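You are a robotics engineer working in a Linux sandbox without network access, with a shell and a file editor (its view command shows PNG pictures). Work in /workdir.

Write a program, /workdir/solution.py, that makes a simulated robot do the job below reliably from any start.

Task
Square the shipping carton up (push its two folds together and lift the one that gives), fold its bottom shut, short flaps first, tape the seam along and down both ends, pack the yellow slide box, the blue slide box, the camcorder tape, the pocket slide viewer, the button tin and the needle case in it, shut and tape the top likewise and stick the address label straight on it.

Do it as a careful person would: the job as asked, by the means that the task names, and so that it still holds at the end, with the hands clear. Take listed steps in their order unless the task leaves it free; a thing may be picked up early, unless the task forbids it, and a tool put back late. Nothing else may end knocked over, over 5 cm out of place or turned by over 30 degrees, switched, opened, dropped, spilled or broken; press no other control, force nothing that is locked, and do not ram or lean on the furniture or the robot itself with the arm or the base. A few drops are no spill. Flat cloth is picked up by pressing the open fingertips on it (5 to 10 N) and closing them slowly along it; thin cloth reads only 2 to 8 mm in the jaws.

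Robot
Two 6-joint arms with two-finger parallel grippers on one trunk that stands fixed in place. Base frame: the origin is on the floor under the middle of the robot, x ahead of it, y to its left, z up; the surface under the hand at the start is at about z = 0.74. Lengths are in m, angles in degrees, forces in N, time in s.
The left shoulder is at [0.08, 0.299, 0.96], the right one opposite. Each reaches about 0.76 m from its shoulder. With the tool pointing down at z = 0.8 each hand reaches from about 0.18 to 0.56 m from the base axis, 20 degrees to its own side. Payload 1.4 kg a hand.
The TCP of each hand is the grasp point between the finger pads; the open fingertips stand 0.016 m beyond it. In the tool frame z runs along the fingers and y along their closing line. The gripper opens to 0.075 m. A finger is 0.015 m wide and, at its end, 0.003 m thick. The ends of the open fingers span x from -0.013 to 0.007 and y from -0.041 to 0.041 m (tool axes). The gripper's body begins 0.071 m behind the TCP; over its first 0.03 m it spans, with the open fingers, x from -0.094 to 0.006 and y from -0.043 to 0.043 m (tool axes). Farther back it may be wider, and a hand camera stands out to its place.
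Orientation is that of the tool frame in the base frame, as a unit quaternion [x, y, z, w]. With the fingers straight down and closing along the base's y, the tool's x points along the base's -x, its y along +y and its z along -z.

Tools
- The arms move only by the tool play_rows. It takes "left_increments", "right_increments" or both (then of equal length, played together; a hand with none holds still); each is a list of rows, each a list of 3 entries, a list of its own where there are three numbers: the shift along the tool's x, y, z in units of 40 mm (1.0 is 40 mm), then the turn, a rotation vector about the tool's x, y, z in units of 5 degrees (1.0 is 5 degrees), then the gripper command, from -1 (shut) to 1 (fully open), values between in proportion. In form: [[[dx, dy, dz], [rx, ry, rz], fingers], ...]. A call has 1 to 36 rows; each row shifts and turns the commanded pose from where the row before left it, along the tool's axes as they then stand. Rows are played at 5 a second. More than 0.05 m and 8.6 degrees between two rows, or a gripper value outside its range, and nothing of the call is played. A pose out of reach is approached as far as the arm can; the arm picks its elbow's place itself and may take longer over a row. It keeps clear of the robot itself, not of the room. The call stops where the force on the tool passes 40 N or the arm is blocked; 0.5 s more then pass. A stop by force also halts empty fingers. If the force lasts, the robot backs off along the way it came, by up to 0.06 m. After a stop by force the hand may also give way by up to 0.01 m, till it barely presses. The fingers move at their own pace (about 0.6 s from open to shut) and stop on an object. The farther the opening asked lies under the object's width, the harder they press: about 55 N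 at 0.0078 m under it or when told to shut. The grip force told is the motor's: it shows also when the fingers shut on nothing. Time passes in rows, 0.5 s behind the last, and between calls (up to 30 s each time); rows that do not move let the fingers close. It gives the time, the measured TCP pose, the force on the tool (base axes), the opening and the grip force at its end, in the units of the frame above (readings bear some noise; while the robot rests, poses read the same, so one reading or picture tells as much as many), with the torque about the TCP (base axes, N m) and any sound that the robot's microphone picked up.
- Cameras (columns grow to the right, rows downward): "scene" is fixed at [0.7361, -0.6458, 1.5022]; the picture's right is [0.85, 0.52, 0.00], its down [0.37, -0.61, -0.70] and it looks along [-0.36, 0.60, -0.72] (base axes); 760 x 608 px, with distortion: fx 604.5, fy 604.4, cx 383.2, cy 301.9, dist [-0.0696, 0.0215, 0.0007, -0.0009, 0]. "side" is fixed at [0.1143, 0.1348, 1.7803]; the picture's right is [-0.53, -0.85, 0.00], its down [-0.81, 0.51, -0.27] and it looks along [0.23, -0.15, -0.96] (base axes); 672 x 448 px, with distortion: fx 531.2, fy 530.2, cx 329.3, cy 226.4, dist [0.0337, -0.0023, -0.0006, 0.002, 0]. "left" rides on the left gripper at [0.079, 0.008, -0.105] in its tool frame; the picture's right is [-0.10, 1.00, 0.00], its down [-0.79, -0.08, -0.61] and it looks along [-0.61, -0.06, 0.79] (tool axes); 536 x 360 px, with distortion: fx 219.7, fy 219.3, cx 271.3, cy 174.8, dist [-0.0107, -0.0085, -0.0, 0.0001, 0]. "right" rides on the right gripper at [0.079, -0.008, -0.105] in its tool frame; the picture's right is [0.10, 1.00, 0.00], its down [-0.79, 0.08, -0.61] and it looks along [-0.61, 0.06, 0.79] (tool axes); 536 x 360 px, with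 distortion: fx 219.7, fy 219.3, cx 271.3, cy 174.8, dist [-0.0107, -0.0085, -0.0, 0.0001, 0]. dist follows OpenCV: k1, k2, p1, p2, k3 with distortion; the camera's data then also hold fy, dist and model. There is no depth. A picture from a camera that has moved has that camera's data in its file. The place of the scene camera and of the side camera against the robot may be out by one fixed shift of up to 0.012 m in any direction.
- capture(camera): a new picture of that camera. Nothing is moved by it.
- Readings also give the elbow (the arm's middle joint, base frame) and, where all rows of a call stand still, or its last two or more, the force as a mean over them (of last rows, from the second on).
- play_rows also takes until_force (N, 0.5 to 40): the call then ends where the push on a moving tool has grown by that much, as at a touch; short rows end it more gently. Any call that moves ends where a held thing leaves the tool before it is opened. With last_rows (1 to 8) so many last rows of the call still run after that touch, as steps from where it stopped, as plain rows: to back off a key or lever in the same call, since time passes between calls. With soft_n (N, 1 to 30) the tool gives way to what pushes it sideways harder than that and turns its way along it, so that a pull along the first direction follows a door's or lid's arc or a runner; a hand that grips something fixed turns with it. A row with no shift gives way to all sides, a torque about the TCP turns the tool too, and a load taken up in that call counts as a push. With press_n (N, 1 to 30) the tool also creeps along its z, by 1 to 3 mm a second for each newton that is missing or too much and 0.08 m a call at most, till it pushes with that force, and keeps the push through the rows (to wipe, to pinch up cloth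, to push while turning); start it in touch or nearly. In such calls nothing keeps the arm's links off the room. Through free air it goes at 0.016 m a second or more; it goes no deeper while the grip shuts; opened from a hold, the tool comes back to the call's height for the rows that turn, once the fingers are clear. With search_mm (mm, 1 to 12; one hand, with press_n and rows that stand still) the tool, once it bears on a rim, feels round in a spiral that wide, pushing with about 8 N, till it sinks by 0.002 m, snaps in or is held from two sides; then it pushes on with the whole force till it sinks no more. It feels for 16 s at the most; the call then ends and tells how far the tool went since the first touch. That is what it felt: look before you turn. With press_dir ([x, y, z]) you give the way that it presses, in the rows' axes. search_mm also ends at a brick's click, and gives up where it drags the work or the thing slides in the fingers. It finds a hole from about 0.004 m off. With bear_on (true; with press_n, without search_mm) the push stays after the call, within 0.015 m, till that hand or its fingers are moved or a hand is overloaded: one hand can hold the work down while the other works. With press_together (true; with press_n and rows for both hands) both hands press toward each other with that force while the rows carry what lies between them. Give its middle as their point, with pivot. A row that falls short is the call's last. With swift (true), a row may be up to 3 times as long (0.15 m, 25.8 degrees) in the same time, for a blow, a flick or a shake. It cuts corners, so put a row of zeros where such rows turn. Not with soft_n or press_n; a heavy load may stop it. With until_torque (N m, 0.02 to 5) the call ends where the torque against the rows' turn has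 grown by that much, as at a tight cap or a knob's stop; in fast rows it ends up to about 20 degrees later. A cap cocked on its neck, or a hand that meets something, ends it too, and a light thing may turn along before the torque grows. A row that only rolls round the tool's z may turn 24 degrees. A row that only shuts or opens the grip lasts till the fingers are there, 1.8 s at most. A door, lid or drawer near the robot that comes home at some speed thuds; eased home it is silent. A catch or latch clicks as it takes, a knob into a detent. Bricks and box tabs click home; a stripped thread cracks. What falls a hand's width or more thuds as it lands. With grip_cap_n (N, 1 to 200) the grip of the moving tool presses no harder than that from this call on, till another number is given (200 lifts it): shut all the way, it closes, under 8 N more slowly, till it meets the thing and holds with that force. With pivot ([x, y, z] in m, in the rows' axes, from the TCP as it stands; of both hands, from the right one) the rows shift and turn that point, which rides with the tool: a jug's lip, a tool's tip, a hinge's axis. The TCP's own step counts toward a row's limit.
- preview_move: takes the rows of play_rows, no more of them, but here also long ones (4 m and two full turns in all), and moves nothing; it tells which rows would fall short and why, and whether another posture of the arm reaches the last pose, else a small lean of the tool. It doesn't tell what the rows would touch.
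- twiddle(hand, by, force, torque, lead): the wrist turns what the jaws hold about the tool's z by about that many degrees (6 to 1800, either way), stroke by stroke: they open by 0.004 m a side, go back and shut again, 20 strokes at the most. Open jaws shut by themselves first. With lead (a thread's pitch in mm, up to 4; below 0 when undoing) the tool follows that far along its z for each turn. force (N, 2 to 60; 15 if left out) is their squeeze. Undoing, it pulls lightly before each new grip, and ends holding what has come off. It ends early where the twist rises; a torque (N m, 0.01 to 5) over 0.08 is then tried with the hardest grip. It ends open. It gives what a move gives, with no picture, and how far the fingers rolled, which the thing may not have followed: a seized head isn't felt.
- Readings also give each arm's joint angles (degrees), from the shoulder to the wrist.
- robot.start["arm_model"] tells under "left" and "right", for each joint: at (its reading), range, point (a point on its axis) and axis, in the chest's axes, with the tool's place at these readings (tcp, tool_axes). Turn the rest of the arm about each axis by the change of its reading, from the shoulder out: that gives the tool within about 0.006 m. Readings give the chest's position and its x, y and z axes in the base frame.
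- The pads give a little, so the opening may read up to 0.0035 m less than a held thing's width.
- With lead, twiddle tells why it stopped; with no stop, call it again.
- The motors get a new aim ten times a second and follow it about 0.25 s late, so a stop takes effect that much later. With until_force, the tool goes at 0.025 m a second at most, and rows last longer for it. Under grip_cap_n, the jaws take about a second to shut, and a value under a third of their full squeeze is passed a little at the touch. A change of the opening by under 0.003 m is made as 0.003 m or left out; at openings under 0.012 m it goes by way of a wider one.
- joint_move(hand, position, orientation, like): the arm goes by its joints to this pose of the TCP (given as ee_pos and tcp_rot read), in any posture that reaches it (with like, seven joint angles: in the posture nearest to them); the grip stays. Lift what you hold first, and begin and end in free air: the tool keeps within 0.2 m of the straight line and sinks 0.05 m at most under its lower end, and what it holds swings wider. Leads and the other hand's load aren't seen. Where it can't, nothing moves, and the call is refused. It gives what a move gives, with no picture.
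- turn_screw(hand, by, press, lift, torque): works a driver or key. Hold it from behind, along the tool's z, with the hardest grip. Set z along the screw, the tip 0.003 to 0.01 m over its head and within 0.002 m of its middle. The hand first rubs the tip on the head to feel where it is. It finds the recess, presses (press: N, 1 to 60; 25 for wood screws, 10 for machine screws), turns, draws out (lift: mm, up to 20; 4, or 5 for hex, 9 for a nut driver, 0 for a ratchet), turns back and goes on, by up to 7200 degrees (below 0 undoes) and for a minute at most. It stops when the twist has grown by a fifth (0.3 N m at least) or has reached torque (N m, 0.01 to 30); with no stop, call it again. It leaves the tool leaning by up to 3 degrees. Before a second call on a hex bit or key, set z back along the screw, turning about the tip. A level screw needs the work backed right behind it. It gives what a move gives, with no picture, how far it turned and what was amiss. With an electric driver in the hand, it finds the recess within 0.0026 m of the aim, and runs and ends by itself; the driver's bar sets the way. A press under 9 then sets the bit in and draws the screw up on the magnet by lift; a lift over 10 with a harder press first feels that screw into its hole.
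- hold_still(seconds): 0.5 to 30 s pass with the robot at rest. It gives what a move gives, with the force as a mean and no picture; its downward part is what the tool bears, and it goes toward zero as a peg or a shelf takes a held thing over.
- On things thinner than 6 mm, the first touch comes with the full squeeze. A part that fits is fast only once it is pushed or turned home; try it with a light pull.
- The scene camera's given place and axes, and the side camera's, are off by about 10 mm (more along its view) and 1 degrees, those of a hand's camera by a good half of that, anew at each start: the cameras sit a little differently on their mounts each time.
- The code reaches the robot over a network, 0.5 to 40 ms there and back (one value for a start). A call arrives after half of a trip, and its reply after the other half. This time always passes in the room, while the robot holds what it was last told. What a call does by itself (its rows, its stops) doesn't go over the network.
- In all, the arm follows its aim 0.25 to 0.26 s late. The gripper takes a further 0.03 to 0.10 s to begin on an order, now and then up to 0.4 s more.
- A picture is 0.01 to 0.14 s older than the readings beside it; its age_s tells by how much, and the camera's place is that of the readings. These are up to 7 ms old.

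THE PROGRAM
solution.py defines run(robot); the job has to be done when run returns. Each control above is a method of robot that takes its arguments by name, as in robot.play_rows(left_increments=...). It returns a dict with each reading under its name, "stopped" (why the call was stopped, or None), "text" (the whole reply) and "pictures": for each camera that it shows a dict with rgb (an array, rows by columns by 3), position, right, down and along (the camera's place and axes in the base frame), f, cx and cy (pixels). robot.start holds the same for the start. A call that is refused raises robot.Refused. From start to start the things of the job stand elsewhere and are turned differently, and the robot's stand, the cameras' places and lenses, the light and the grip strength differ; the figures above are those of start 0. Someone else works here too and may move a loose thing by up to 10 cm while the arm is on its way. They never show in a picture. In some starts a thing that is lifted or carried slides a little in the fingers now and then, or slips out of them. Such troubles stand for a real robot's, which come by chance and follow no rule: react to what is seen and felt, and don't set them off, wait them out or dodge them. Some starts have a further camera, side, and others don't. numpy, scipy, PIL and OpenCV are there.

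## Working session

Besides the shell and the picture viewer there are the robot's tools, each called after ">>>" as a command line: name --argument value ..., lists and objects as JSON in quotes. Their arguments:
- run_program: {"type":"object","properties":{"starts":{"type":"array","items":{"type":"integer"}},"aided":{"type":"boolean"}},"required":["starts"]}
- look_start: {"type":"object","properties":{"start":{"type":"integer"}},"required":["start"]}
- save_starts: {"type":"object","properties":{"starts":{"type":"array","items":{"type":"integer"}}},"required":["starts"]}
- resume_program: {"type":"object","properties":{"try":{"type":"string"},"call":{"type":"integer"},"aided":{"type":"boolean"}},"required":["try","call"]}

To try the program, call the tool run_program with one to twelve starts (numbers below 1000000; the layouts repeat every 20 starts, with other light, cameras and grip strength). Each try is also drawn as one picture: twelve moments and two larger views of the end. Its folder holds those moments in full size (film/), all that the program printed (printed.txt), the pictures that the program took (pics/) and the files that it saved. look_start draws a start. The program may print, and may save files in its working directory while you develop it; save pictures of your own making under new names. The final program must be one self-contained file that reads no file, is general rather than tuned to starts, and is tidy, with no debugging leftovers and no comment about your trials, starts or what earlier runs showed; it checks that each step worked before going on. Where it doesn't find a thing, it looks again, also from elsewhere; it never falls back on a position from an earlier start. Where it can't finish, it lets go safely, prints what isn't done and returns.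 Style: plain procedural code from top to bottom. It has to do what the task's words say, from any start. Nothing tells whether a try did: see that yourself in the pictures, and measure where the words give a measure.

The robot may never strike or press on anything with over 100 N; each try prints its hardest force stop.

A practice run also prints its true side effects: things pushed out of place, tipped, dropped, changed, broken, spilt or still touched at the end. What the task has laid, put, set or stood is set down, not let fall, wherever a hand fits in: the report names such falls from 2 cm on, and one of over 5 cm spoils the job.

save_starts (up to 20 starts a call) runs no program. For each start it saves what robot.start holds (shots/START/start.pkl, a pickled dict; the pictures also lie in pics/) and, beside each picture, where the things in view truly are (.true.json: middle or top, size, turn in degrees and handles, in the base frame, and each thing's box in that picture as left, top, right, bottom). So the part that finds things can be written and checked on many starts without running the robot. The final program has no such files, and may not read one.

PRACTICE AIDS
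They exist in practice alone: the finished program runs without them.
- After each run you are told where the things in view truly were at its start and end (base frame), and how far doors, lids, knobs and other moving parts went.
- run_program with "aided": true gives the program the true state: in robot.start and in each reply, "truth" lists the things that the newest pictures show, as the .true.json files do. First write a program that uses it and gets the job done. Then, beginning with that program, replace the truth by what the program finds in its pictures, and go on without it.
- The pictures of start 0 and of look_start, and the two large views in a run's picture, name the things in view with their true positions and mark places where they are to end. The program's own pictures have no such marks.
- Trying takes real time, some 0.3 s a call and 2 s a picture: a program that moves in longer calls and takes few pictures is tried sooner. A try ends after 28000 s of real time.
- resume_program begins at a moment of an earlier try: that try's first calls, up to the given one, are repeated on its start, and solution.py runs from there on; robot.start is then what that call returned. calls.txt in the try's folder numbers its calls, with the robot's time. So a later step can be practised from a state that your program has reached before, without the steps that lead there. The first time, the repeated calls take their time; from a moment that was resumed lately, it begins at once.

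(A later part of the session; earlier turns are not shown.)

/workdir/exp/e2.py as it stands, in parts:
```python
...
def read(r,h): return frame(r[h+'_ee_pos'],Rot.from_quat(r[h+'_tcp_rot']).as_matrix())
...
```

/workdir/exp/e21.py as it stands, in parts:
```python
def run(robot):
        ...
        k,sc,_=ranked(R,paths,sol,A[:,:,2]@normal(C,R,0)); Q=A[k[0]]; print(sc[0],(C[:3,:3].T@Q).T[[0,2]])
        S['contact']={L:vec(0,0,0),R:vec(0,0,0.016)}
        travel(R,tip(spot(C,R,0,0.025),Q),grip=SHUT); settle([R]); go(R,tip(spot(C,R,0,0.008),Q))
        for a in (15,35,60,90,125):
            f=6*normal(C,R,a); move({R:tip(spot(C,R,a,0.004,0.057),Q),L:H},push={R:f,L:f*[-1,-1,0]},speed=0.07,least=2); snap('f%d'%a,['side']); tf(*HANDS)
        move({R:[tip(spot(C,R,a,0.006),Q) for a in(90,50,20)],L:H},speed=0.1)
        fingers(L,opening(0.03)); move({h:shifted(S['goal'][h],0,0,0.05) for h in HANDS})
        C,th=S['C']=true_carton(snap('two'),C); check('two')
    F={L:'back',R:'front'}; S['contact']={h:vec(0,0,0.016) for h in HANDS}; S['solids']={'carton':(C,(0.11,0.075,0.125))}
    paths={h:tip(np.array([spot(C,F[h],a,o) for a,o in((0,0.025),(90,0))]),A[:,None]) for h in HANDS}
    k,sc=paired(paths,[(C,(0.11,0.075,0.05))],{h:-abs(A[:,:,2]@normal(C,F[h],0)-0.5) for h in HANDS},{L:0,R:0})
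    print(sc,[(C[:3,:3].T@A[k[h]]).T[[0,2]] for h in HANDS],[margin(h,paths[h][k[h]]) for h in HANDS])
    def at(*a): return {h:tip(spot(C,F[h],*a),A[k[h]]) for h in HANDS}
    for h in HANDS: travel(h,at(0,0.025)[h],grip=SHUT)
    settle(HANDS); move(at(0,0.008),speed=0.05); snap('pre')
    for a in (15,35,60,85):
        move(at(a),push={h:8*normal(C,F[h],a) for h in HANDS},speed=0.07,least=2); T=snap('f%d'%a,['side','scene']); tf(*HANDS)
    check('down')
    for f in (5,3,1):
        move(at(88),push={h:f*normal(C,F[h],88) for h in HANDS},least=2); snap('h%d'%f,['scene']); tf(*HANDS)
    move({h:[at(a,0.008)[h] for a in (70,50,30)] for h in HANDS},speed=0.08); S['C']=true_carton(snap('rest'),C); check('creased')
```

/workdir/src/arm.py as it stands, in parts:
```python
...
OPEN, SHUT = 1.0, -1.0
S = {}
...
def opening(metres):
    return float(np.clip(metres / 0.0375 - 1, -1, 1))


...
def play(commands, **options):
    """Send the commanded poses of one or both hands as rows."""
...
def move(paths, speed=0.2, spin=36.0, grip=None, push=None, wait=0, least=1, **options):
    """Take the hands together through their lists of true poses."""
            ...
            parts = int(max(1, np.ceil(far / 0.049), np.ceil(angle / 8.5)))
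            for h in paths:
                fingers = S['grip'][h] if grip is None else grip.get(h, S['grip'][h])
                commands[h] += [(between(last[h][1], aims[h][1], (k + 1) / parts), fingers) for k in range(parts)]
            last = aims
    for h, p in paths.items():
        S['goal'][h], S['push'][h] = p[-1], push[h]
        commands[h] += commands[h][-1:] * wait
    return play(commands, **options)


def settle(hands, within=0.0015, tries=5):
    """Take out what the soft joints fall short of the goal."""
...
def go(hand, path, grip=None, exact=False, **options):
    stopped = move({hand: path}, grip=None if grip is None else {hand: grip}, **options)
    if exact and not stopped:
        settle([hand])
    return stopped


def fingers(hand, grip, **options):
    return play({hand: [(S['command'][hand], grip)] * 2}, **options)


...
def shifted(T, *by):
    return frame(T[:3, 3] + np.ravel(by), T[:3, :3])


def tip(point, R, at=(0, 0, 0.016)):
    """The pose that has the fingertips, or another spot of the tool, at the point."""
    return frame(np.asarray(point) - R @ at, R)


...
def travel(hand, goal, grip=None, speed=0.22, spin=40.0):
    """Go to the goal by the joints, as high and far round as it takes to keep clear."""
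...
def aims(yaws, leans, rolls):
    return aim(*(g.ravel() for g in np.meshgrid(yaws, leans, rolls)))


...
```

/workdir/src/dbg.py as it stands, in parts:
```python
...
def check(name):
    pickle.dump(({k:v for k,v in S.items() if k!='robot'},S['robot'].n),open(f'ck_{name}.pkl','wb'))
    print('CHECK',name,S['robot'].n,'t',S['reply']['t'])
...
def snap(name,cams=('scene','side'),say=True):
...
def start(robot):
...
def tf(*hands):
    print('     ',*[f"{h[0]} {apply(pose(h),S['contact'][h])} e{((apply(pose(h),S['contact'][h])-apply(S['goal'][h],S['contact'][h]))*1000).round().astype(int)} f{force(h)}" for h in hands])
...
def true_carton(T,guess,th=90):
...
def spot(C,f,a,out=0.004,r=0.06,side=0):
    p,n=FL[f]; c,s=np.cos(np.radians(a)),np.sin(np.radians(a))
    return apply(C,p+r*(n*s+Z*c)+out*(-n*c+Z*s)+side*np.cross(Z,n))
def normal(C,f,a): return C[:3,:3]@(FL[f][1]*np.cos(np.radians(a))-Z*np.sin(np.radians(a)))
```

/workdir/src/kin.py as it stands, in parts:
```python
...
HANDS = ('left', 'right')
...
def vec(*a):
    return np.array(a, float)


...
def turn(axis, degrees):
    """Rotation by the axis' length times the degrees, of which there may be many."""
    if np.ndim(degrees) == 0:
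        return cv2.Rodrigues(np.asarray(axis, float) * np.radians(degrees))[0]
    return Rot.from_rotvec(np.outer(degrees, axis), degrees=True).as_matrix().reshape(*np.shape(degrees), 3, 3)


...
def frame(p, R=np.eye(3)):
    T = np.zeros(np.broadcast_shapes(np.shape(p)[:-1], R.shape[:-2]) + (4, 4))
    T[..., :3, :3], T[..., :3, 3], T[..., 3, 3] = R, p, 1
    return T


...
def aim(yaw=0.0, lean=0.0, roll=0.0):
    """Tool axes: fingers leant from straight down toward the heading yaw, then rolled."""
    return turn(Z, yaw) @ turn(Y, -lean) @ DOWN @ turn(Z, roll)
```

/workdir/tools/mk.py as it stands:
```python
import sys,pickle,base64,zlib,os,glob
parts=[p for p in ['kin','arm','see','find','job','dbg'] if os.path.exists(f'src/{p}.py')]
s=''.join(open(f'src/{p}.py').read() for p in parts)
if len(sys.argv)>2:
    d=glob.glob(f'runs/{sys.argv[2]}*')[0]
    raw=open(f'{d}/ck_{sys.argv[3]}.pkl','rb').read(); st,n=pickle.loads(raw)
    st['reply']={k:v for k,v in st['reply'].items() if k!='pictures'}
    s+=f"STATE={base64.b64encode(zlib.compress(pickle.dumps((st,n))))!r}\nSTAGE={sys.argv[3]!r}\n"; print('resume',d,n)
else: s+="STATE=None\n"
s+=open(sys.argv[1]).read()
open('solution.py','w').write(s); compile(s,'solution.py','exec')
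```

>>> resume_program --try "038_start14" --call 189 --aided true

```text
start 14: the program ran to its end; ended at 234 s after 53 calls; force stops 0; side effects: keep carton back bottom is still touched; keep carton front bottom is still touched; picture: runs/039_start14/film.png
truly, at the start (base frame, m): shipping carton middle [0.313, 0.042, 0.751], turned -90.0 degrees; yellow slide box middle [0.533, 0.291, 0.762], turned 116.0 degrees; shipping carton inside top [0.271, 0.042, 0.827], turned -90.0 degrees; blue slide box middle [0.485, 0.381, 0.764], turned 169.0 degrees; camcorder tape middle [0.336, 0.228, 0.758], turned 0.0 degrees; pocket slide viewer middle [0.231, 0.227, 0.766], turned -90.0 degrees; button tin middle [0.268, 0.307, 0.762], turned -74.0 degrees; needle case middle [0.345, 0.374, 0.759], turned 103.0 degrees; address label middle [0.421, -0.457, 0.824], turned -90.0 degrees; shipping carton back bottom flap middle [0.227, -0.108, 0.76], turned to 0.0 degrees (shut 90.0, open 0.0); shipping carton back wall middle [0.314, -0.107, 0.76], turned to 178.0 degrees (shut 90.0, open 0.0); shipping carton front bottom flap middle [0.226, 0.042, 0.751], turned to 0.0 degrees (shut 90.0, open 0.0); packing board middle [0.343, -0.062, 0.744], turned -90.0 degrees; shipping carton left bottom flap middle [0.23, 0.077, 0.757], turned to 0.0 degrees (shut 90.0, open 0.0); shipping carton left wall middle [0.312, 0.078, 0.757], turned to 2.0 degrees (shut 90.0, open 0.0); shipping carton right bottom flap middle [0.232, -0.143, 0.753], turned to -0.0 degrees (shut 90.0, open 0.0)
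truly, at the end (base frame, m): shipping carton middle [0.314, -0.102, 0.904], turned -57.0 degrees; yellow slide box middle [0.533, 0.29, 0.762], turned 115.0 degrees; shipping carton inside top [0.38, -0.06, 0.944], turned -57.0 degrees; blue slide box middle [0.485, 0.381, 0.764], turned 169.0 degrees; camcorder tape middle [0.336, 0.228, 0.758], turned 0.0 degrees; pocket slide viewer middle [0.231, 0.227, 0.766], turned -90.0 degrees; button tin middle [0.268, 0.307, 0.762], turned -74.0 degrees; needle case middle [0.345, 0.374, 0.759], turned 103.0 degrees; address label middle [0.421, -0.457, 0.824], turned -90.0 degrees; shipping carton back bottom flap middle [0.446, -0.022, 0.986], turned to 3.0 degrees (shut 90.0, open 0.0); shipping carton front bottom flap middle [0.32, -0.099, 0.99], turned to 6.6 degrees (shut 90.0, open 0.0); shipping carton back wall middle [0.445, -0.022, 0.899], turned to 91.5 degrees (shut 90.0, open 0.0); shipping carton right bottom flap middle [0.424, -0.126, 0.962], turned to 64.3 degrees (shut 90.0, open 0.0); shipping carton left bottom flap middle [0.34, 0.0, 0.949], turned to 86.3 degrees (shut 90.0, open 0.0); shipping carton right wall middle [0.44, -0.156, 0.901], turned to 88.5 degrees (shut 90.0, open 0.0); shipping carton left wall middle [0.319, 0.032, 0.903], turned to 88.5 degrees (shut 90.0, open 0.0)
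truly, parts that move: shipping carton back bottom flap turns from 90 (shut) to 0 (open) degrees: 0 at the start, 0 to 3.4 on the way, 3 at the end; shipping carton back wall turns from 90 (shut) to 0 (open) degrees: 178 at the start, 87.8 to 178 on the way, 91.5 at the end; shipping carton front bottom flap turns from 90 (shut) to 0 (open) degrees: 0 at the start, 0 to 11 on the way, 6.6 at the end; shipping carton left bottom flap turns from 90 (shut) to 0 (open) degrees: 0 at the start, 0 to 157.9 on the way, 86.3 at the end; shipping carton left wall turns from 90 (shut) to 0 (open) degrees: 2 at the start, 2 to 92.2 on the way, 88.5 at the end; shipping carton right bottom flap turns from 90 (shut) to 0 (open) degrees: -0 at the start, -1.8 to 127.3 on the way, 64.3 at the end; shipping carton right wall turns from 90 (shut) to 0 (open) degrees: 90.2 at the start, 87.4 to 92.2 on the way, 88.5 at the end; shipping carton right top flap turns from 90 (shut) to 0 (open) degrees: 0.7 at the start, 0.6 to 0.7 on the way, 0.6 at the end
0
      l [0.405 0.047 0.977] e[ 3  0 -2] f[ 0.9 -0.5 -1.7] r [ 0.413 -0.095  0.922] e[-2  2  0] f[-0.4 -0.4 -1.3]
4 f125 [0.322, -0.106, 0.873] -55.0 90 rbf=127 rw=91 bbf=0 lbf=86 bw=88 fbf=1 rtf=0
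      l [0.405 0.047 0.977] e[ 3  1 -2] f[-1.3  2.1 -1.8] r [ 0.419 -0.109  0.886] e[ 0 -4 -3] f[ 1.8 -2.3 -2. ]
5 two [0.322, -0.107, 0.873] -54.0 90 bbf=0 rbf=64 lbf=86 fbf=1 bw=89 lw=91 rw=91
    carton [ 0.384 -0.061  0.873] x [ 0.583 -0.812 -0.001] z [ 0.    -0.001  1.   ] head -54.3 th 91 res 0.0017
CHECK two 214 t 216.9
-0.055989485925452 [array([[-0.698, -0.688, -0.199],
       [ 0.623, -0.447, -0.642]]), array([[ 0.939, -0.318, -0.128],
       [ 0.05 ,  0.497, -0.866]])] [array([29.997, 46.533]), array([41.052, 56.786])]
6 pre [0.32, -0.107, 0.873] -53.0 90 bbf=0 fbf=1 bw=91 rbf=64 lbf=86 lw=88 rw=88
7 f15 [0.32, -0.105, 0.873] -54.0 90 bbf=3 fbf=9 bw=91 rbf=64 lbf=86 lw=88 rw=88
      l [ 0.451 -0.012  0.975] e[16 13 -5] f[-7.6 -7.9 -5.1] r [ 0.329 -0.102  0.986] e[-3 -4  6] f[ 8.6  5.1 -3.7]
8 f35 [0.321, -0.104, 0.873] -54.0 90 bbf=3 fbf=9 bw=91 rbf=64 lbf=86 rw=88 lw=88 btf=3
      l [ 0.454 -0.014  0.966] e[35 22 -7] f[-8.2 -9.4 -7.2] r [ 0.329 -0.106  0.965] e[-19 -20  -8] f[ 8.9  5.8 -4.3]
9 f60 [0.323, -0.102, 0.873] -54.0 90 bbf=1 fbf=10 bw=92 rbf=64 lbf=86 rw=87 btf=4
      l [ 0.461 -0.015  0.939] e[ 56  32 -16] f[-8.6 -8.5 -6.7] r [ 0.331 -0.106  0.951] e[-33 -30  -4] f[ 11.    5.6 -12. ]
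10 f85 [0.325, -0.095, 0.873] -57.0 90 fbf=10 bbf=1 bw=92 rbf=64 lbf=86 btf=4 rw=87
      l [ 0.467 -0.014  0.929] e[71 38 -1] f[ -6.  -10.7 -11.6] r [ 0.331 -0.102  0.936] e[-40 -32   5] f[ 12.9   4.1 -20.4]
CHECK down 233 t 229.3
11 h5 [0.326, -0.094, 0.873] -57.0 90 fbf=10 bbf=1 bw=92 rbf=64 lbf=86 rw=87 btf=5
      l [ 0.469 -0.014  0.93 ] e[73 38  3] f[ -6.2 -10.7 -10. ] r [ 0.332 -0.101  0.934] e[-39 -31   7] f[ 13.    4.1 -17.6]
12 h3 [0.326, -0.094, 0.873] -57.0 90 fbf=10 bbf=1 bw=92 rbf=64 lbf=86 rw=87 btf=5
      l [ 0.469 -0.014  0.93 ] e[73 38  3] f[ -6.6 -10.3  -7.7] r [ 0.332 -0.101  0.934] e[-39 -31   6] f[ 13.1   4.3 -15.4]
13 h1 [0.326, -0.094, 0.873] -57.0 90 fbf=11 bbf=1 bw=92 rbf=64 lbf=86 rw=87 btf=5
      l [ 0.469 -0.014  0.93 ] e[73 38  3] f[ -7.  -10.2  -6. ] r [ 0.332 -0.101  0.935] e[-39 -31   7] f[ 13.5   4.4 -13.5]
14 rest [0.314, -0.102, 0.904] -57.0 92 bbf=3 fbf=6 bw=91 rbf=64 lbf=86 rw=88 lw=88
    carton [ 0.379 -0.062  0.902] x [ 0.542 -0.84  -0.008] z [0.03 0.01 1.  ] head -57.2 th 88 res 0.0016
CHECK creased 242 t 234.1
```

```bash
cd /workdir
cat > exp/e22.py <<'E'
def run(robot):
    st=start(robot); L='left'; R='right'
    C,th=S['C']; Q=S['goal'][R][:3,:3]
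    H=C@frame([-0.07,0.075,0.105],aim(0,45,0))
    go(L,H,exact=True,speed=0.08); fingers(L,SHUT)
    def fold(top,wait=0,name=''):
        go(R,tip(spot(C,R,25,0.01),Q))
        for a in (60,90,top):
            f=4*normal(C,R,a); move({R:tip(spot(C,R,a,0.004,0.057),Q),L:H},push={R:f,L:f*[-1,-1,0]},speed=0.07,least=2)
        if wait: S['reply']=S['robot'].hold_still(seconds=wait)
        snap(name+'top',['side'])
        move({R:[tip(spot(C,R,a,0.006),Q) for a in(90,50,20)],L:H},speed=0.1); snap(name+'rest',['side'])
    def pull(to):
        go(R,[tip(spot(C,R,a,o,r),Q) for a,o,r in((50,0.01,0.095),(95,0,0.09),(100,0,0.06),(70,-0.01,0.055),(to,-0.012,0.06))],speed=0.08); snap('pulled',['side']); tf(R)
        go(R,[tip(spot(C,R,to,-0.012,0.095),Q),tip(spot(C,R,25,0.01,0.09),Q)],speed=0.08); snap('prest',['side'])
    fold(125,0,'again'); fold(125,28,'hold')
    go(R,shifted(S['goal'][R],0,0,0.03)); Q=C[:3,:3]@aim(90,12,-70)
    pull(40); fold(110); pull(20); fold(110)
E
python3 tools/mk.py exp/e22.py 039 two
```

```text
resume runs/039_start14 214
```

>>> resume_program --try "039_start14" --call 214 --aided true

```text
start 14: the program ran to its end; ended at 284 s after 40 calls; force stops 0; side effects: keep carton back bottom is still touched; picture: runs/040_start14/film.png
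truly, at the start (base frame, m): shipping carton middle [0.313, 0.042, 0.751], turned -90.0 degrees; yellow slide box middle [0.533, 0.291, 0.762], turned 116.0 degrees; shipping carton inside top [0.271, 0.042, 0.827], turned -90.0 degrees; blue slide box middle [0.485, 0.381, 0.764], turned 169.0 degrees; camcorder tape middle [0.336, 0.228, 0.758], turned 0.0 degrees; pocket slide viewer middle [0.231, 0.227, 0.766], turned -90.0 degrees; button tin middle [0.268, 0.307, 0.762], turned -74.0 degrees; needle case middle [0.345, 0.374, 0.759], turned 103.0 degrees; address label middle [0.421, -0.457, 0.824], turned -90.0 degrees; shipping carton back bottom flap middle [0.227, -0.108, 0.76], turned to 0.0 degrees (shut 90.0, open 0.0); shipping carton back wall middle [0.314, -0.107, 0.76], turned to 178.0 degrees (shut 90.0, open 0.0); shipping carton front bottom flap middle [0.226, 0.042, 0.751], turned to 0.0 degrees (shut 90.0, open 0.0); packing board middle [0.343, -0.062, 0.744], turned -90.0 degrees; shipping carton left bottom flap middle [0.23, 0.077, 0.757], turned to 0.0 degrees (shut 90.0, open 0.0); shipping carton left wall middle [0.312, 0.078, 0.757], turned to 2.0 degrees (shut 90.0, open 0.0); shipping carton right bottom flap middle [0.232, -0.143, 0.753], turned to -0.0 degrees (shut 90.0, open 0.0)
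truly, at the end (base frame, m): shipping carton middle [0.319, -0.109, 0.874], turned -55.0 degrees; yellow slide box middle [0.534, 0.291, 0.762], turned 115.0 degrees; shipping carton inside top [0.381, -0.065, 0.916], turned -55.0 degrees; blue slide box middle [0.485, 0.381, 0.764], turned 169.0 degrees; camcorder tape middle [0.336, 0.228, 0.758], turned 0.0 degrees; pocket slide viewer middle [0.231, 0.227, 0.766], turned -90.0 degrees; button tin middle [0.268, 0.307, 0.762], turned -74.0 degrees; needle case middle [0.345, 0.374, 0.759], turned 103.0 degrees; address label middle [0.421, -0.457, 0.824], turned -90.0 degrees; shipping carton back bottom flap middle [0.444, -0.022, 0.96], turned to 0.9 degrees (shut 90.0, open 0.0); shipping carton right bottom flap middle [0.425, -0.127, 0.928], turned to 75.8 degrees (shut 90.0, open 0.0); shipping carton left bottom flap middle [0.339, -0.005, 0.92], turned to 86.3 degrees (shut 90.0, open 0.0); shipping carton back wall middle [0.445, -0.022, 0.874], turned to 90.5 degrees (shut 90.0, open 0.0); shipping carton right wall middle [0.446, -0.157, 0.874], turned to 89.5 degrees (shut 90.0, open 0.0); shipping carton front bottom flap middle [0.319, -0.109, 0.96], turned to 0.4 degrees (shut 90.0, open 0.0); shipping carton left wall middle [0.318, 0.026, 0.873], turned to 89.5 degrees (shut 90.0, open 0.0)
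truly, parts that move: shipping carton back bottom flap turns from 90 (shut) to 0 (open) degrees: 0 at the start, 0 to 1.3 on the way, 0.9 at the end; shipping carton back wall turns from 90 (shut) to 0 (open) degrees: 178 at the start, 87.6 to 178 on the way, 90.5 at the end; shipping carton front bottom flap turns from 90 (shut) to 0 (open) degrees: 0 at the start, 0 to 1.2 on the way, 0.4 at the end; shipping carton left bottom flap turns from 90 (shut) to 0 (open) degrees: 0 at the start, 0 to 101.8 on the way, 86.3 at the end; shipping carton left wall turns from 90 (shut) to 0 (open) degrees: 2 at the start, 2 to 92.4 on the way, 89.5 at the end; shipping carton right bottom flap turns from 90 (shut) to 0 (open) degrees: -0 at the start, -0.4 to 128.5 on the way, 75.8 at the end; shipping carton right wall turns from 90 (shut) to 0 (open) degrees: 87.4 at the start, 87.4 to 92.4 on the way, 89.5 at the end; shipping carton right top flap turns from 90 (shut) to 0 (open) degrees: 0.6 at the start, 0.6 to 0.6 on the way, 0.6 at the end
0 againtop [0.315, -0.104, 0.874] -55.0 90 rbf=127 rw=87 bbf=1 lbf=86 bw=92 fbf=1 rtf=0
1 againrest [0.318, -0.107, 0.874] -55.0 90 rbf=67 bbf=1 lbf=86 rw=89 bw=90 fbf=1 lw=89
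2 holdtop [0.317, -0.106, 0.874] -55.0 90 rbf=127 rw=88 bbf=1 lbf=86 bw=92 fbf=1 rtf=0
3 holdrest [0.318, -0.108, 0.874] -55.0 90 bbf=1 rbf=77 lbf=86 rw=89 bw=90 fbf=1 lw=89
4 pulled [0.316, -0.105, 0.874] -55.0 90 rbf=77 bbf=1 lbf=86 fbf=1 rw=87 bw=92 lw=87
      r [ 0.421 -0.11   0.961] e[1 2 6] f[-1.1 -0.1  4.8]
5 prest [0.316, -0.104, 0.874] -55.0 90 bbf=1 lbf=86 rbf=77 bw=92 fbf=1 lw=87 rw=87
6 top [0.316, -0.104, 0.874] -55.0 90 rbf=111 bbf=1 rw=87 lbf=86 fbf=1 bw=92 rtf=0
7 rest [0.316, -0.104, 0.874] -55.0 90 bbf=1 rbf=81 lbf=86 bw=92 rw=87 fbf=1 lw=87
8 pulled [0.333, -0.12, 0.876] -54.0 89 rbf=36 bbf=0 lbf=86 fbf=0 bw=87 rw=92 lw=92
      r [ 0.426 -0.112  0.972] e[-4 12  3] f[-0.2 -1.9  4.3]
9 prest [0.325, -0.115, 0.874] -55.0 90 bbf=0 rbf=60 lbf=86 bw=87 fbf=0 lw=92 rw=92
10 top [0.32, -0.111, 0.874] -55.0 90 rbf=112 bbf=0 rw=90 lbf=86 fbf=0 bw=89 rtf=0
11 rest [0.319, -0.109, 0.874] -55.0 90 bbf=0 rbf=75 lbf=86 bw=90 rw=89 fbf=0 lw=89
```

```bash
cd /workdir
python3 - <<'E'
s=open('exp/e22.py').read(); t=open('exp/e21.py').read()
s=s[:s.index("    def pull")]+'''    if st=='two':
        fold(125,2,'h60'); fold(125,2,'h120')
        fingers(L,opening(0.03)); move({h:shifted(S['goal'][h],0,0,0.05) for h in HANDS})
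        C,th=S['C']=true_carton(snap('two'),C); check('set')
    A=aims(range(0,360,15),(10,20,30,40,50),range(0,360,15))
'''+t[t.index("    F={L:'back'"):t.index("    for f in (5,3,1)")]+'''    if T['shipping carton front bottom flap']['now']<60: return
    for n in (0,2,4):
        if n:
            move(at(88),push={h:9*normal(C,F[h],88) for h in HANDS},speed=0.07)
            for _ in range(n): S['reply']=S['robot'].hold_still(seconds=30)
            snap('held',['scene']); tf(*HANDS)
        move({h:[at(a,0.008)[h] for a in (70,50,30)] for h in HANDS},speed=0.08); S['C']=true_carton(snap('rest'),C); check('creased%d'%n)
'''
s=s.replace("if wait: S['reply']=S['robot'].hold_still(seconds=wait)","for _ in range(wait): S['reply']=S['robot'].hold_still(seconds=30)").replace("push={h:8*normal","push={h:(3+a/14)*normal")
open('exp/e23.py','w').write(s)
E
python3 tools/mk.py exp/e23.py 039 two
```

```text
resume runs/039_start14 214
```

>>> resume_program --try "039_start14" --call 214 --aided true

```text
start 14: the program ran to its end; ended at 368 s after 43 calls; force stops 0; side effects: keep carton is still touched; keep carton back is still touched; keep carton back bottom is still touched; keep carton front bottom is still touched; picture: runs/041_start14/film.png
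truly, at the start (base frame, m): shipping carton middle [0.313, 0.042, 0.751], turned -90.0 degrees; yellow slide box middle [0.533, 0.291, 0.762], turned 116.0 degrees; shipping carton inside top [0.271, 0.042, 0.827], turned -90.0 degrees; blue slide box middle [0.485, 0.381, 0.764], turned 169.0 degrees; camcorder tape middle [0.336, 0.228, 0.758], turned 0.0 degrees; pocket slide viewer middle [0.231, 0.227, 0.766], turned -90.0 degrees; button tin middle [0.268, 0.307, 0.762], turned -74.0 degrees; needle case middle [0.345, 0.374, 0.759], turned 103.0 degrees; address label middle [0.421, -0.457, 0.824], turned -90.0 degrees; shipping carton back bottom flap middle [0.227, -0.108, 0.76], turned to 0.0 degrees (shut 90.0, open 0.0); shipping carton back wall middle [0.314, -0.107, 0.76], turned to 178.0 degrees (shut 90.0, open 0.0); shipping carton front bottom flap middle [0.226, 0.042, 0.751], turned to 0.0 degrees (shut 90.0, open 0.0); packing board middle [0.343, -0.062, 0.744], turned -90.0 degrees; shipping carton left bottom flap middle [0.23, 0.077, 0.757], turned to 0.0 degrees (shut 90.0, open 0.0); shipping carton left wall middle [0.312, 0.078, 0.757], turned to 2.0 degrees (shut 90.0, open 0.0); shipping carton right bottom flap middle [0.232, -0.143, 0.753], turned to -0.0 degrees (shut 90.0, open 0.0)
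truly, at the end (base frame, m): shipping carton middle [0.316, -0.102, 0.873], turned -56.0 degrees; yellow slide box middle [0.534, 0.291, 0.762], turned 115.0 degrees; shipping carton inside top [0.38, -0.059, 0.915], turned -56.0 degrees; blue slide box middle [0.485, 0.381, 0.764], turned 169.0 degrees; camcorder tape middle [0.336, 0.228, 0.758], turned 0.0 degrees; pocket slide viewer middle [0.231, 0.227, 0.766], turned -90.0 degrees; button tin middle [0.268, 0.307, 0.762], turned -74.0 degrees; needle case middle [0.345, 0.374, 0.759], turned 103.0 degrees; address label middle [0.421, -0.457, 0.824], turned -90.0 degrees; shipping carton back bottom flap middle [0.443, -0.021, 0.959], turned to 4.5 degrees (shut 90.0, open 0.0); shipping carton front bottom flap middle [0.328, -0.094, 0.956], turned to 22.5 degrees (shut 90.0, open 0.0); shipping carton back wall middle [0.446, -0.02, 0.873], turned to 91.6 degrees (shut 90.0, open 0.0); shipping carton right bottom flap middle [0.423, -0.122, 0.924], turned to 79.3 degrees (shut 90.0, open 0.0); shipping carton left bottom flap middle [0.339, 0.0, 0.92], turned to 86.3 degrees (shut 90.0, open 0.0); shipping carton back top flap middle [0.444, -0.021, 0.787], turned to 3.6 degrees (shut 90.0, open 0.0); shipping carton front top flap middle [0.315, -0.103, 0.787], turned to -1.4 degrees (shut 90.0, open 0.0)
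truly, parts that move: shipping carton back bottom flap turns from 90 (shut) to 0 (open) degrees: 0 at the start, 0 to 10.6 on the way, 4.5 at the end; shipping carton back wall turns from 90 (shut) to 0 (open) degrees: 178 at the start, 89 to 178 on the way, 91.6 at the end; shipping carton front bottom flap turns from 90 (shut) to 0 (open) degrees: 0 at the start, 0 to 22.5 on the way, 22.5 at the end; shipping carton left bottom flap turns from 90 (shut) to 0 (open) degrees: 0 at the start, 0 to 86.4 on the way, 86.3 at the end; shipping carton left wall turns from 90 (shut) to 0 (open) degrees: 2 at the start, 2 to 91 on the way, 88.9 at the end; shipping carton right bottom flap turns from 90 (shut) to 0 (open) degrees: -0 at the start, -0 to 130.9 on the way, 79.3 at the end; shipping carton right wall turns from 90 (shut) to 0 (open) degrees: 91 at the start, 87.5 to 91 on the way, 88.9 at the end; shipping carton right top flap turns from 90 (shut) to 0 (open) degrees: 0.6 at the start, 0.6 to 0.6 on the way, 0.6 at the end
0 h60top [0.314, -0.104, 0.873] -55.0 90 rbf=128 rw=88 bbf=0 lbf=86 bw=91 fbf=1 rtf=0
1 h60rest [0.313, -0.102, 0.873] -55.0 90 bbf=0 rbf=79 lbf=86 rw=87 bw=92 fbf=1 lw=87
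2 h120top [0.315, -0.104, 0.873] -55.0 90 rbf=130 rw=88 bbf=1 lbf=86 bw=91 fbf=1 rtf=0
3 h120rest [0.315, -0.104, 0.873] -55.0 90 bbf=1 rbf=79 lbf=86 bw=91 rw=88 fbf=1 lw=88
4 two [0.315, -0.104, 0.873] -55.0 90 bbf=1 rbf=79 lbf=86 fbf=1 bw=91 rw=88 lw=88
    carton [ 0.379 -0.062  0.873] x [ 0.573 -0.82  -0.001] z [ 0.001 -0.001  1.   ] head -55.0 th 88 res 0.0019
CHECK set 238 t 356.1
-0.06271339426421141 [array([[-0.69 , -0.696, -0.2  ],
       [ 0.629, -0.438, -0.642]]), array([[ 0.943, -0.307, -0.128],
       [ 0.044,  0.499, -0.866]])] [array([31.114, 46.734]), array([40.671, 57.234])]
5 pre [0.314, -0.105, 0.873] -55.0 90 bbf=1 fbf=1 bw=92 rbf=79 lbf=86 lw=87 rw=87
6 f15 [0.312, -0.106, 0.873] -56.0 90 bbf=10 fbf=15 bw=90 lbf=86 rbf=79 lw=89 rw=89
      l [ 0.439 -0.018  0.978] e[ 8  7 -2] f[-3.3 -4.  -3. ] r [ 0.327 -0.098  0.985] e[0 0 5] f[2.9 2.2 0.8]
7 f35 [0.314, -0.104, 0.873] -56.0 90 bbf=10 fbf=21 bw=91 rbf=79 lbf=86 rw=89 lw=89
      l [ 0.445 -0.02   0.973] e[29 16  0] f[-6.3 -6.6 -6.1] r [ 0.331 -0.096  0.972] e[-13  -9   0] f[ 6.5  4.  -3.6]
8 f60 [0.315, -0.103, 0.873] -56.0 90 bbf=9 fbf=21 bw=91 rbf=80 lbf=86 rw=88 lw=88
      l [ 0.452 -0.021  0.945] e[52 27 -9] f[-7.6 -7.7 -7.3] r [ 0.324 -0.104  0.941] e[-35 -28 -14] f[ 8.9  5.3 -7.4]
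9 f85 [0.316, -0.102, 0.873] -56.0 90 bbf=4 fbf=22 bw=91 rbf=79 lbf=86 btf=3 ftf=-1
      l [ 0.456 -0.018  0.923] e[64 35 -8] f[ -6.6  -7.7 -10.1] r [ 0.318 -0.109  0.919] e[-49 -38 -12] f[ 10.3   4.  -16.7]
CHECK down 257 t 367.6
```

```bash
cd /workdir
python3 - <<'E'
s=open('src/arm.py').read()
s=s.replace('''    return play(commands, **options)


def settle''','''    stopped = play(commands, **options)
    if stopped and 'left the tool' in stopped and not S['carried']:
        return move({h: p[-1] for h, p in paths.items()}, speed, spin, grip, push, wait, least, **options)
    return stopped


def settle''')
open('src/arm.py','w').write(s)
E
cat > exp/e24.py <<'E'
def run(robot):
    st=start(robot); L='left'; R='right'
    C,th=S['C']; RC=C[:3,:3]
    def fl(T,n): return T.get(f'shipping carton {n} bottom flap',{}).get('now',90)
    def inner(p,w=0.07,phi=0): return tip(p,RC@turn(X,-phi)@aim(0,43),[0.002,w/2+0.0015,0.016])
    if st=='sq':
        S['contact']={L:vec(0,0.035,0.016),R:vec(0,0,0)}; hold=S['goal'][R]
        travel(L,inner(spot(C,L,0,0.04,0.06,-0.018)),grip=opening(0.07)); settle([L])
        go(L,inner(spot(C,L,0,0.008,0.06,-0.014)),speed=0.05); snap('touch',['left','side'])
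        for a,r,F in ((20,0.06,4),(45,0.055,5),(70,0.047,7),(92,0.04,9)):
            f=F*normal(C,L,a); move({L:inner(spot(C,L,a,0.005,r,-0.009)),R:hold},push={L:f,R:f*[-1,-1,0]},speed=0.07,least=2)
        T=snap('l',['side','left','scene']); tf(*HANDS); C,th=S['C']=true_carton(T,C); check('l'); st='l'
    if st=='l':
        S['contact'][R]=vec(0,-0.014,0.016)
        for a,r,F,ln in ((15,0.05,3,18),(45,0.055,5,14),(70,0.052,6,10),(93,0.048,7,8)):
            go(R,tip(spot(C,R,a,0.003,r,0.0),RC@aim(90,ln),S['contact'][R]),grip=opening(0.028),push={R:F*normal(C,R,a)},speed=0.07,least=2); snap('r%d'%a,['side']); tf(*HANDS)
        T=snap('both',['side','left','scene']); C,th=S['C']=true_carton(T,C); check('both')
        if fl(T,R)<80: return
    RC=C[:3,:3]; p=spot(C,L,92,0.005,0.04,-0.007)
    for w,phi in ((0.066,20),(0.058,34),(0.048,46)):
        S['contact'][L]=vec(0,0,0.016)
        go(L,inner(p,w,phi),grip=opening(w),push={L:RC@vec(0,3,-9-phi/15)},spin=25); T=snap('s%d'%phi,['side','left','scene']); tf(*HANDS)
    C,th=S['C']=true_carton(T,C); check('s')
    if fl(T,'front')<30: return
    go(R,shifted(S['goal'][R],0,0,0.09)); RC=C[:3,:3]; S['contact'][L]=vec(0.002,-0.0265,0.016)
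    for a,phi in ((60,25),(75,10),(90,0)):
        go(L,tip(spot(C,'front',a,0.005,0.052,0.06),RC@turn(X,-phi)@aim(0,43),S['contact'][L]),push={L:a/8*normal(C,'front',a)},speed=0.07); T=snap('t%d'%a,['side','scene']); tf(L)
    C,th=S['C']=true_carton(T,C); check('front')
E
python3 tools/mk.py exp/e24.py 037 sq
```

```text
resume runs/037_start14 141
```

>>> resume_program --try "037_start14" --call 141 --aided true

```text
start 14: the program ran to its end; ended at 168 s after 23 calls; force stops 0; side effects: keep carton right bottom is still touched; keep carton left bottom is still touched; keep carton front bottom is still touched; picture: runs/042_start14/film.png
truly, at the start (base frame, m): shipping carton middle [0.313, 0.042, 0.751], turned -90.0 degrees; yellow slide box middle [0.533, 0.291, 0.762], turned 116.0 degrees; shipping carton inside top [0.271, 0.042, 0.827], turned -90.0 degrees; blue slide box middle [0.485, 0.381, 0.764], turned 169.0 degrees; camcorder tape middle [0.336, 0.228, 0.758], turned 0.0 degrees; pocket slide viewer middle [0.231, 0.227, 0.766], turned -90.0 degrees; button tin middle [0.268, 0.307, 0.762], turned -74.0 degrees; needle case middle [0.345, 0.374, 0.759], turned 103.0 degrees; address label middle [0.421, -0.457, 0.824], turned -90.0 degrees; shipping carton back bottom flap middle [0.227, -0.108, 0.76], turned to 0.0 degrees (shut 90.0, open 0.0); shipping carton back wall middle [0.314, -0.107, 0.76], turned to 178.0 degrees (shut 90.0, open 0.0); shipping carton front bottom flap middle [0.226, 0.042, 0.751], turned to 0.0 degrees (shut 90.0, open 0.0); packing board middle [0.343, -0.062, 0.744], turned -90.0 degrees; shipping carton left bottom flap middle [0.23, 0.077, 0.757], turned to 0.0 degrees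 (shut 90.0, open 0.0); shipping carton left wall middle [0.312, 0.078, 0.757], turned to 2.0 degrees (shut 90.0, open 0.0); shipping carton right bottom flap middle [0.232, -0.143, 0.753], turned to -0.0 degrees (shut 90.0, open 0.0)
truly, at the end (base frame, m): shipping carton middle [0.28, -0.127, 0.873], turned -3.0 degrees; yellow slide box middle [0.533, 0.29, 0.762], turned 116.0 degrees; shipping carton inside top [0.284, -0.051, 0.915], turned -3.0 degrees; blue slide box middle [0.485, 0.381, 0.764], turned 169.0 degrees; camcorder tape middle [0.336, 0.228, 0.758], turned 0.0 degrees; pocket slide viewer middle [0.231, 0.227, 0.766], turned -90.0 degrees; button tin middle [0.268, 0.307, 0.762], turned -74.0 degrees; needle case middle [0.345, 0.374, 0.759], turned 103.0 degrees; address label middle [0.421, -0.457, 0.824], turned -90.0 degrees; shipping carton right bottom flap middle [0.449, -0.085, 0.955], turned to 1.5 degrees (shut 90.0, open 0.0); shipping carton back bottom flap middle [0.398, -0.029, 0.959], turned to -1.4 degrees (shut 90.0, open 0.0); shipping carton right wall middle [0.45, -0.085, 0.873], turned to 41.1 degrees (shut 90.0, open 0.0); shipping carton front bottom flap middle [0.28, -0.128, 0.959], turned to -1.3 degrees (shut 90.0, open 0.0); shipping carton left wall middle [0.228, -0.072, 0.873], turned to 41.1 degrees (shut 90.0, open 0.0); shipping carton back wall middle [0.398, -0.03, 0.873], turned to 138.9 degrees (shut 90.0, open 0.0); shipping carton left bottom flap middle [0.229, -0.073, 0.955], turned to 2.1 degrees (shut 90.0, open 0.0)
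truly, parts that move: shipping carton back bottom flap turns from 90 (shut) to 0 (open) degrees: 0 at the start, -1.7 to 0 on the way, -1.4 at the end; shipping carton back wall turns from 90 (shut) to 0 (open) degrees: 178 at the start, 89.8 to 178 on the way, 138.9 at the end; shipping carton front bottom flap turns from 90 (shut) to 0 (open) degrees: 0 at the start, -1.6 to 0.8 on the way, -1.3 at the end; shipping carton left bottom flap turns from 90 (shut) to 0 (open) degrees: 0 at the start, 0 to 4.7 on the way, 2.1 at the end; shipping carton left wall turns from 90 (shut) to 0 (open) degrees: 2 at the start, 2 to 90.1 on the way, 41.1 at the end; shipping carton right bottom flap turns from 90 (shut) to 0 (open) degrees: -0 at the start, -2.3 to 5 on the way, 1.5 at the end; shipping carton right wall turns from 90 (shut) to 0 (open) degrees: 90.2 at the start, 40.6 to 90.2 on the way, 41.1 at the end; shipping carton right top flap turns from 90 (shut) to 0 (open) degrees: 0.7 at the start, 0.7 to 0.7 on the way, 0.7 at the end
0 touch [0.319, -0.093, 0.873] -54.0 90 rbf=0 lbf=2 rw=88 lw=88 fbf=0 bbf=0 bw=91 rtf=0
1 l [0.277, -0.149, 0.874] -18.0 91 rbf=-1 bbf=0 lw=52 rw=52 lbf=1 ltf=1 bw=127
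      l [0.303 0.038 0.876] e[-34  31 -46] f[ 2.2 -0.7 -5.5] r [ 0.433 -0.144  0.975] e[-2 -2 -1] f[-0.9 -1.   5.4]
    carton [ 0.34  -0.104  0.874] x [ 0.95  -0.311  0.008] z [-0.004  0.013  1.   ] head -18.1 th 52 res 0.0024
CHECK l 153 t 164.0
2 r15 [0.271, -0.141, 0.873] -18.0 90 rbf=3 bbf=0 lw=49 rw=49 lbf=4 ltf=1 bw=130
      l [0.3   0.039 0.873] e[-36  32 -49] f[ 2.1 -0.6 -4.8] r [ 0.426 -0.139  0.967] e[-9 -5 -1] f[-2.5  0.   3.3]
3 r45 [0.268, -0.131, 0.873] -13.0 90 rbf=5 bbf=-1 lw=44 rw=44 lbf=4 fbf=-1 bw=135
      l [0.298 0.04  0.872] e[-38  33 -50] f[ 2.4 -0.8 -4.8] r [ 0.403 -0.135  0.956] e[-6 -9 -4] f[-3.7  1.   1.8]
4 r70 [0.27, -0.126, 0.873] -9.0 90 rbf=2 bbf=-1 lw=40 rw=40 fbf=-1 bw=139 lbf=3
      l [0.298 0.041 0.872] e[-38  33 -50] f[ 2.4 -0.8 -4.8] r [ 0.39  -0.134  0.928] e[ -9 -11 -11] f[-2.1  1.   1.6]
5 r93 [0.28, -0.127, 0.873] -3.0 90 rbf=1 bbf=-1 rw=41 fbf=-1 lw=41 bw=138 lbf=2
      l [0.298 0.041 0.872] e[-38  34 -50] f[ 2.4 -0.9 -5. ] r [ 0.39  -0.129  0.916] e[-8 -6 -3] f[ 1.   0.1 -3.4]
6 both [0.28, -0.127, 0.873] -3.0 90 rbf=1 bbf=-1 rw=41 fbf=-1 lw=41 bw=138 lbf=2
    carton [ 0.339 -0.079  0.873] x [ 0.999 -0.05  -0.   ] z [ 0.    -0.001  1.   ] head -2.9 th 41 res 0.0023
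CHECK both 164 t 168.2
```

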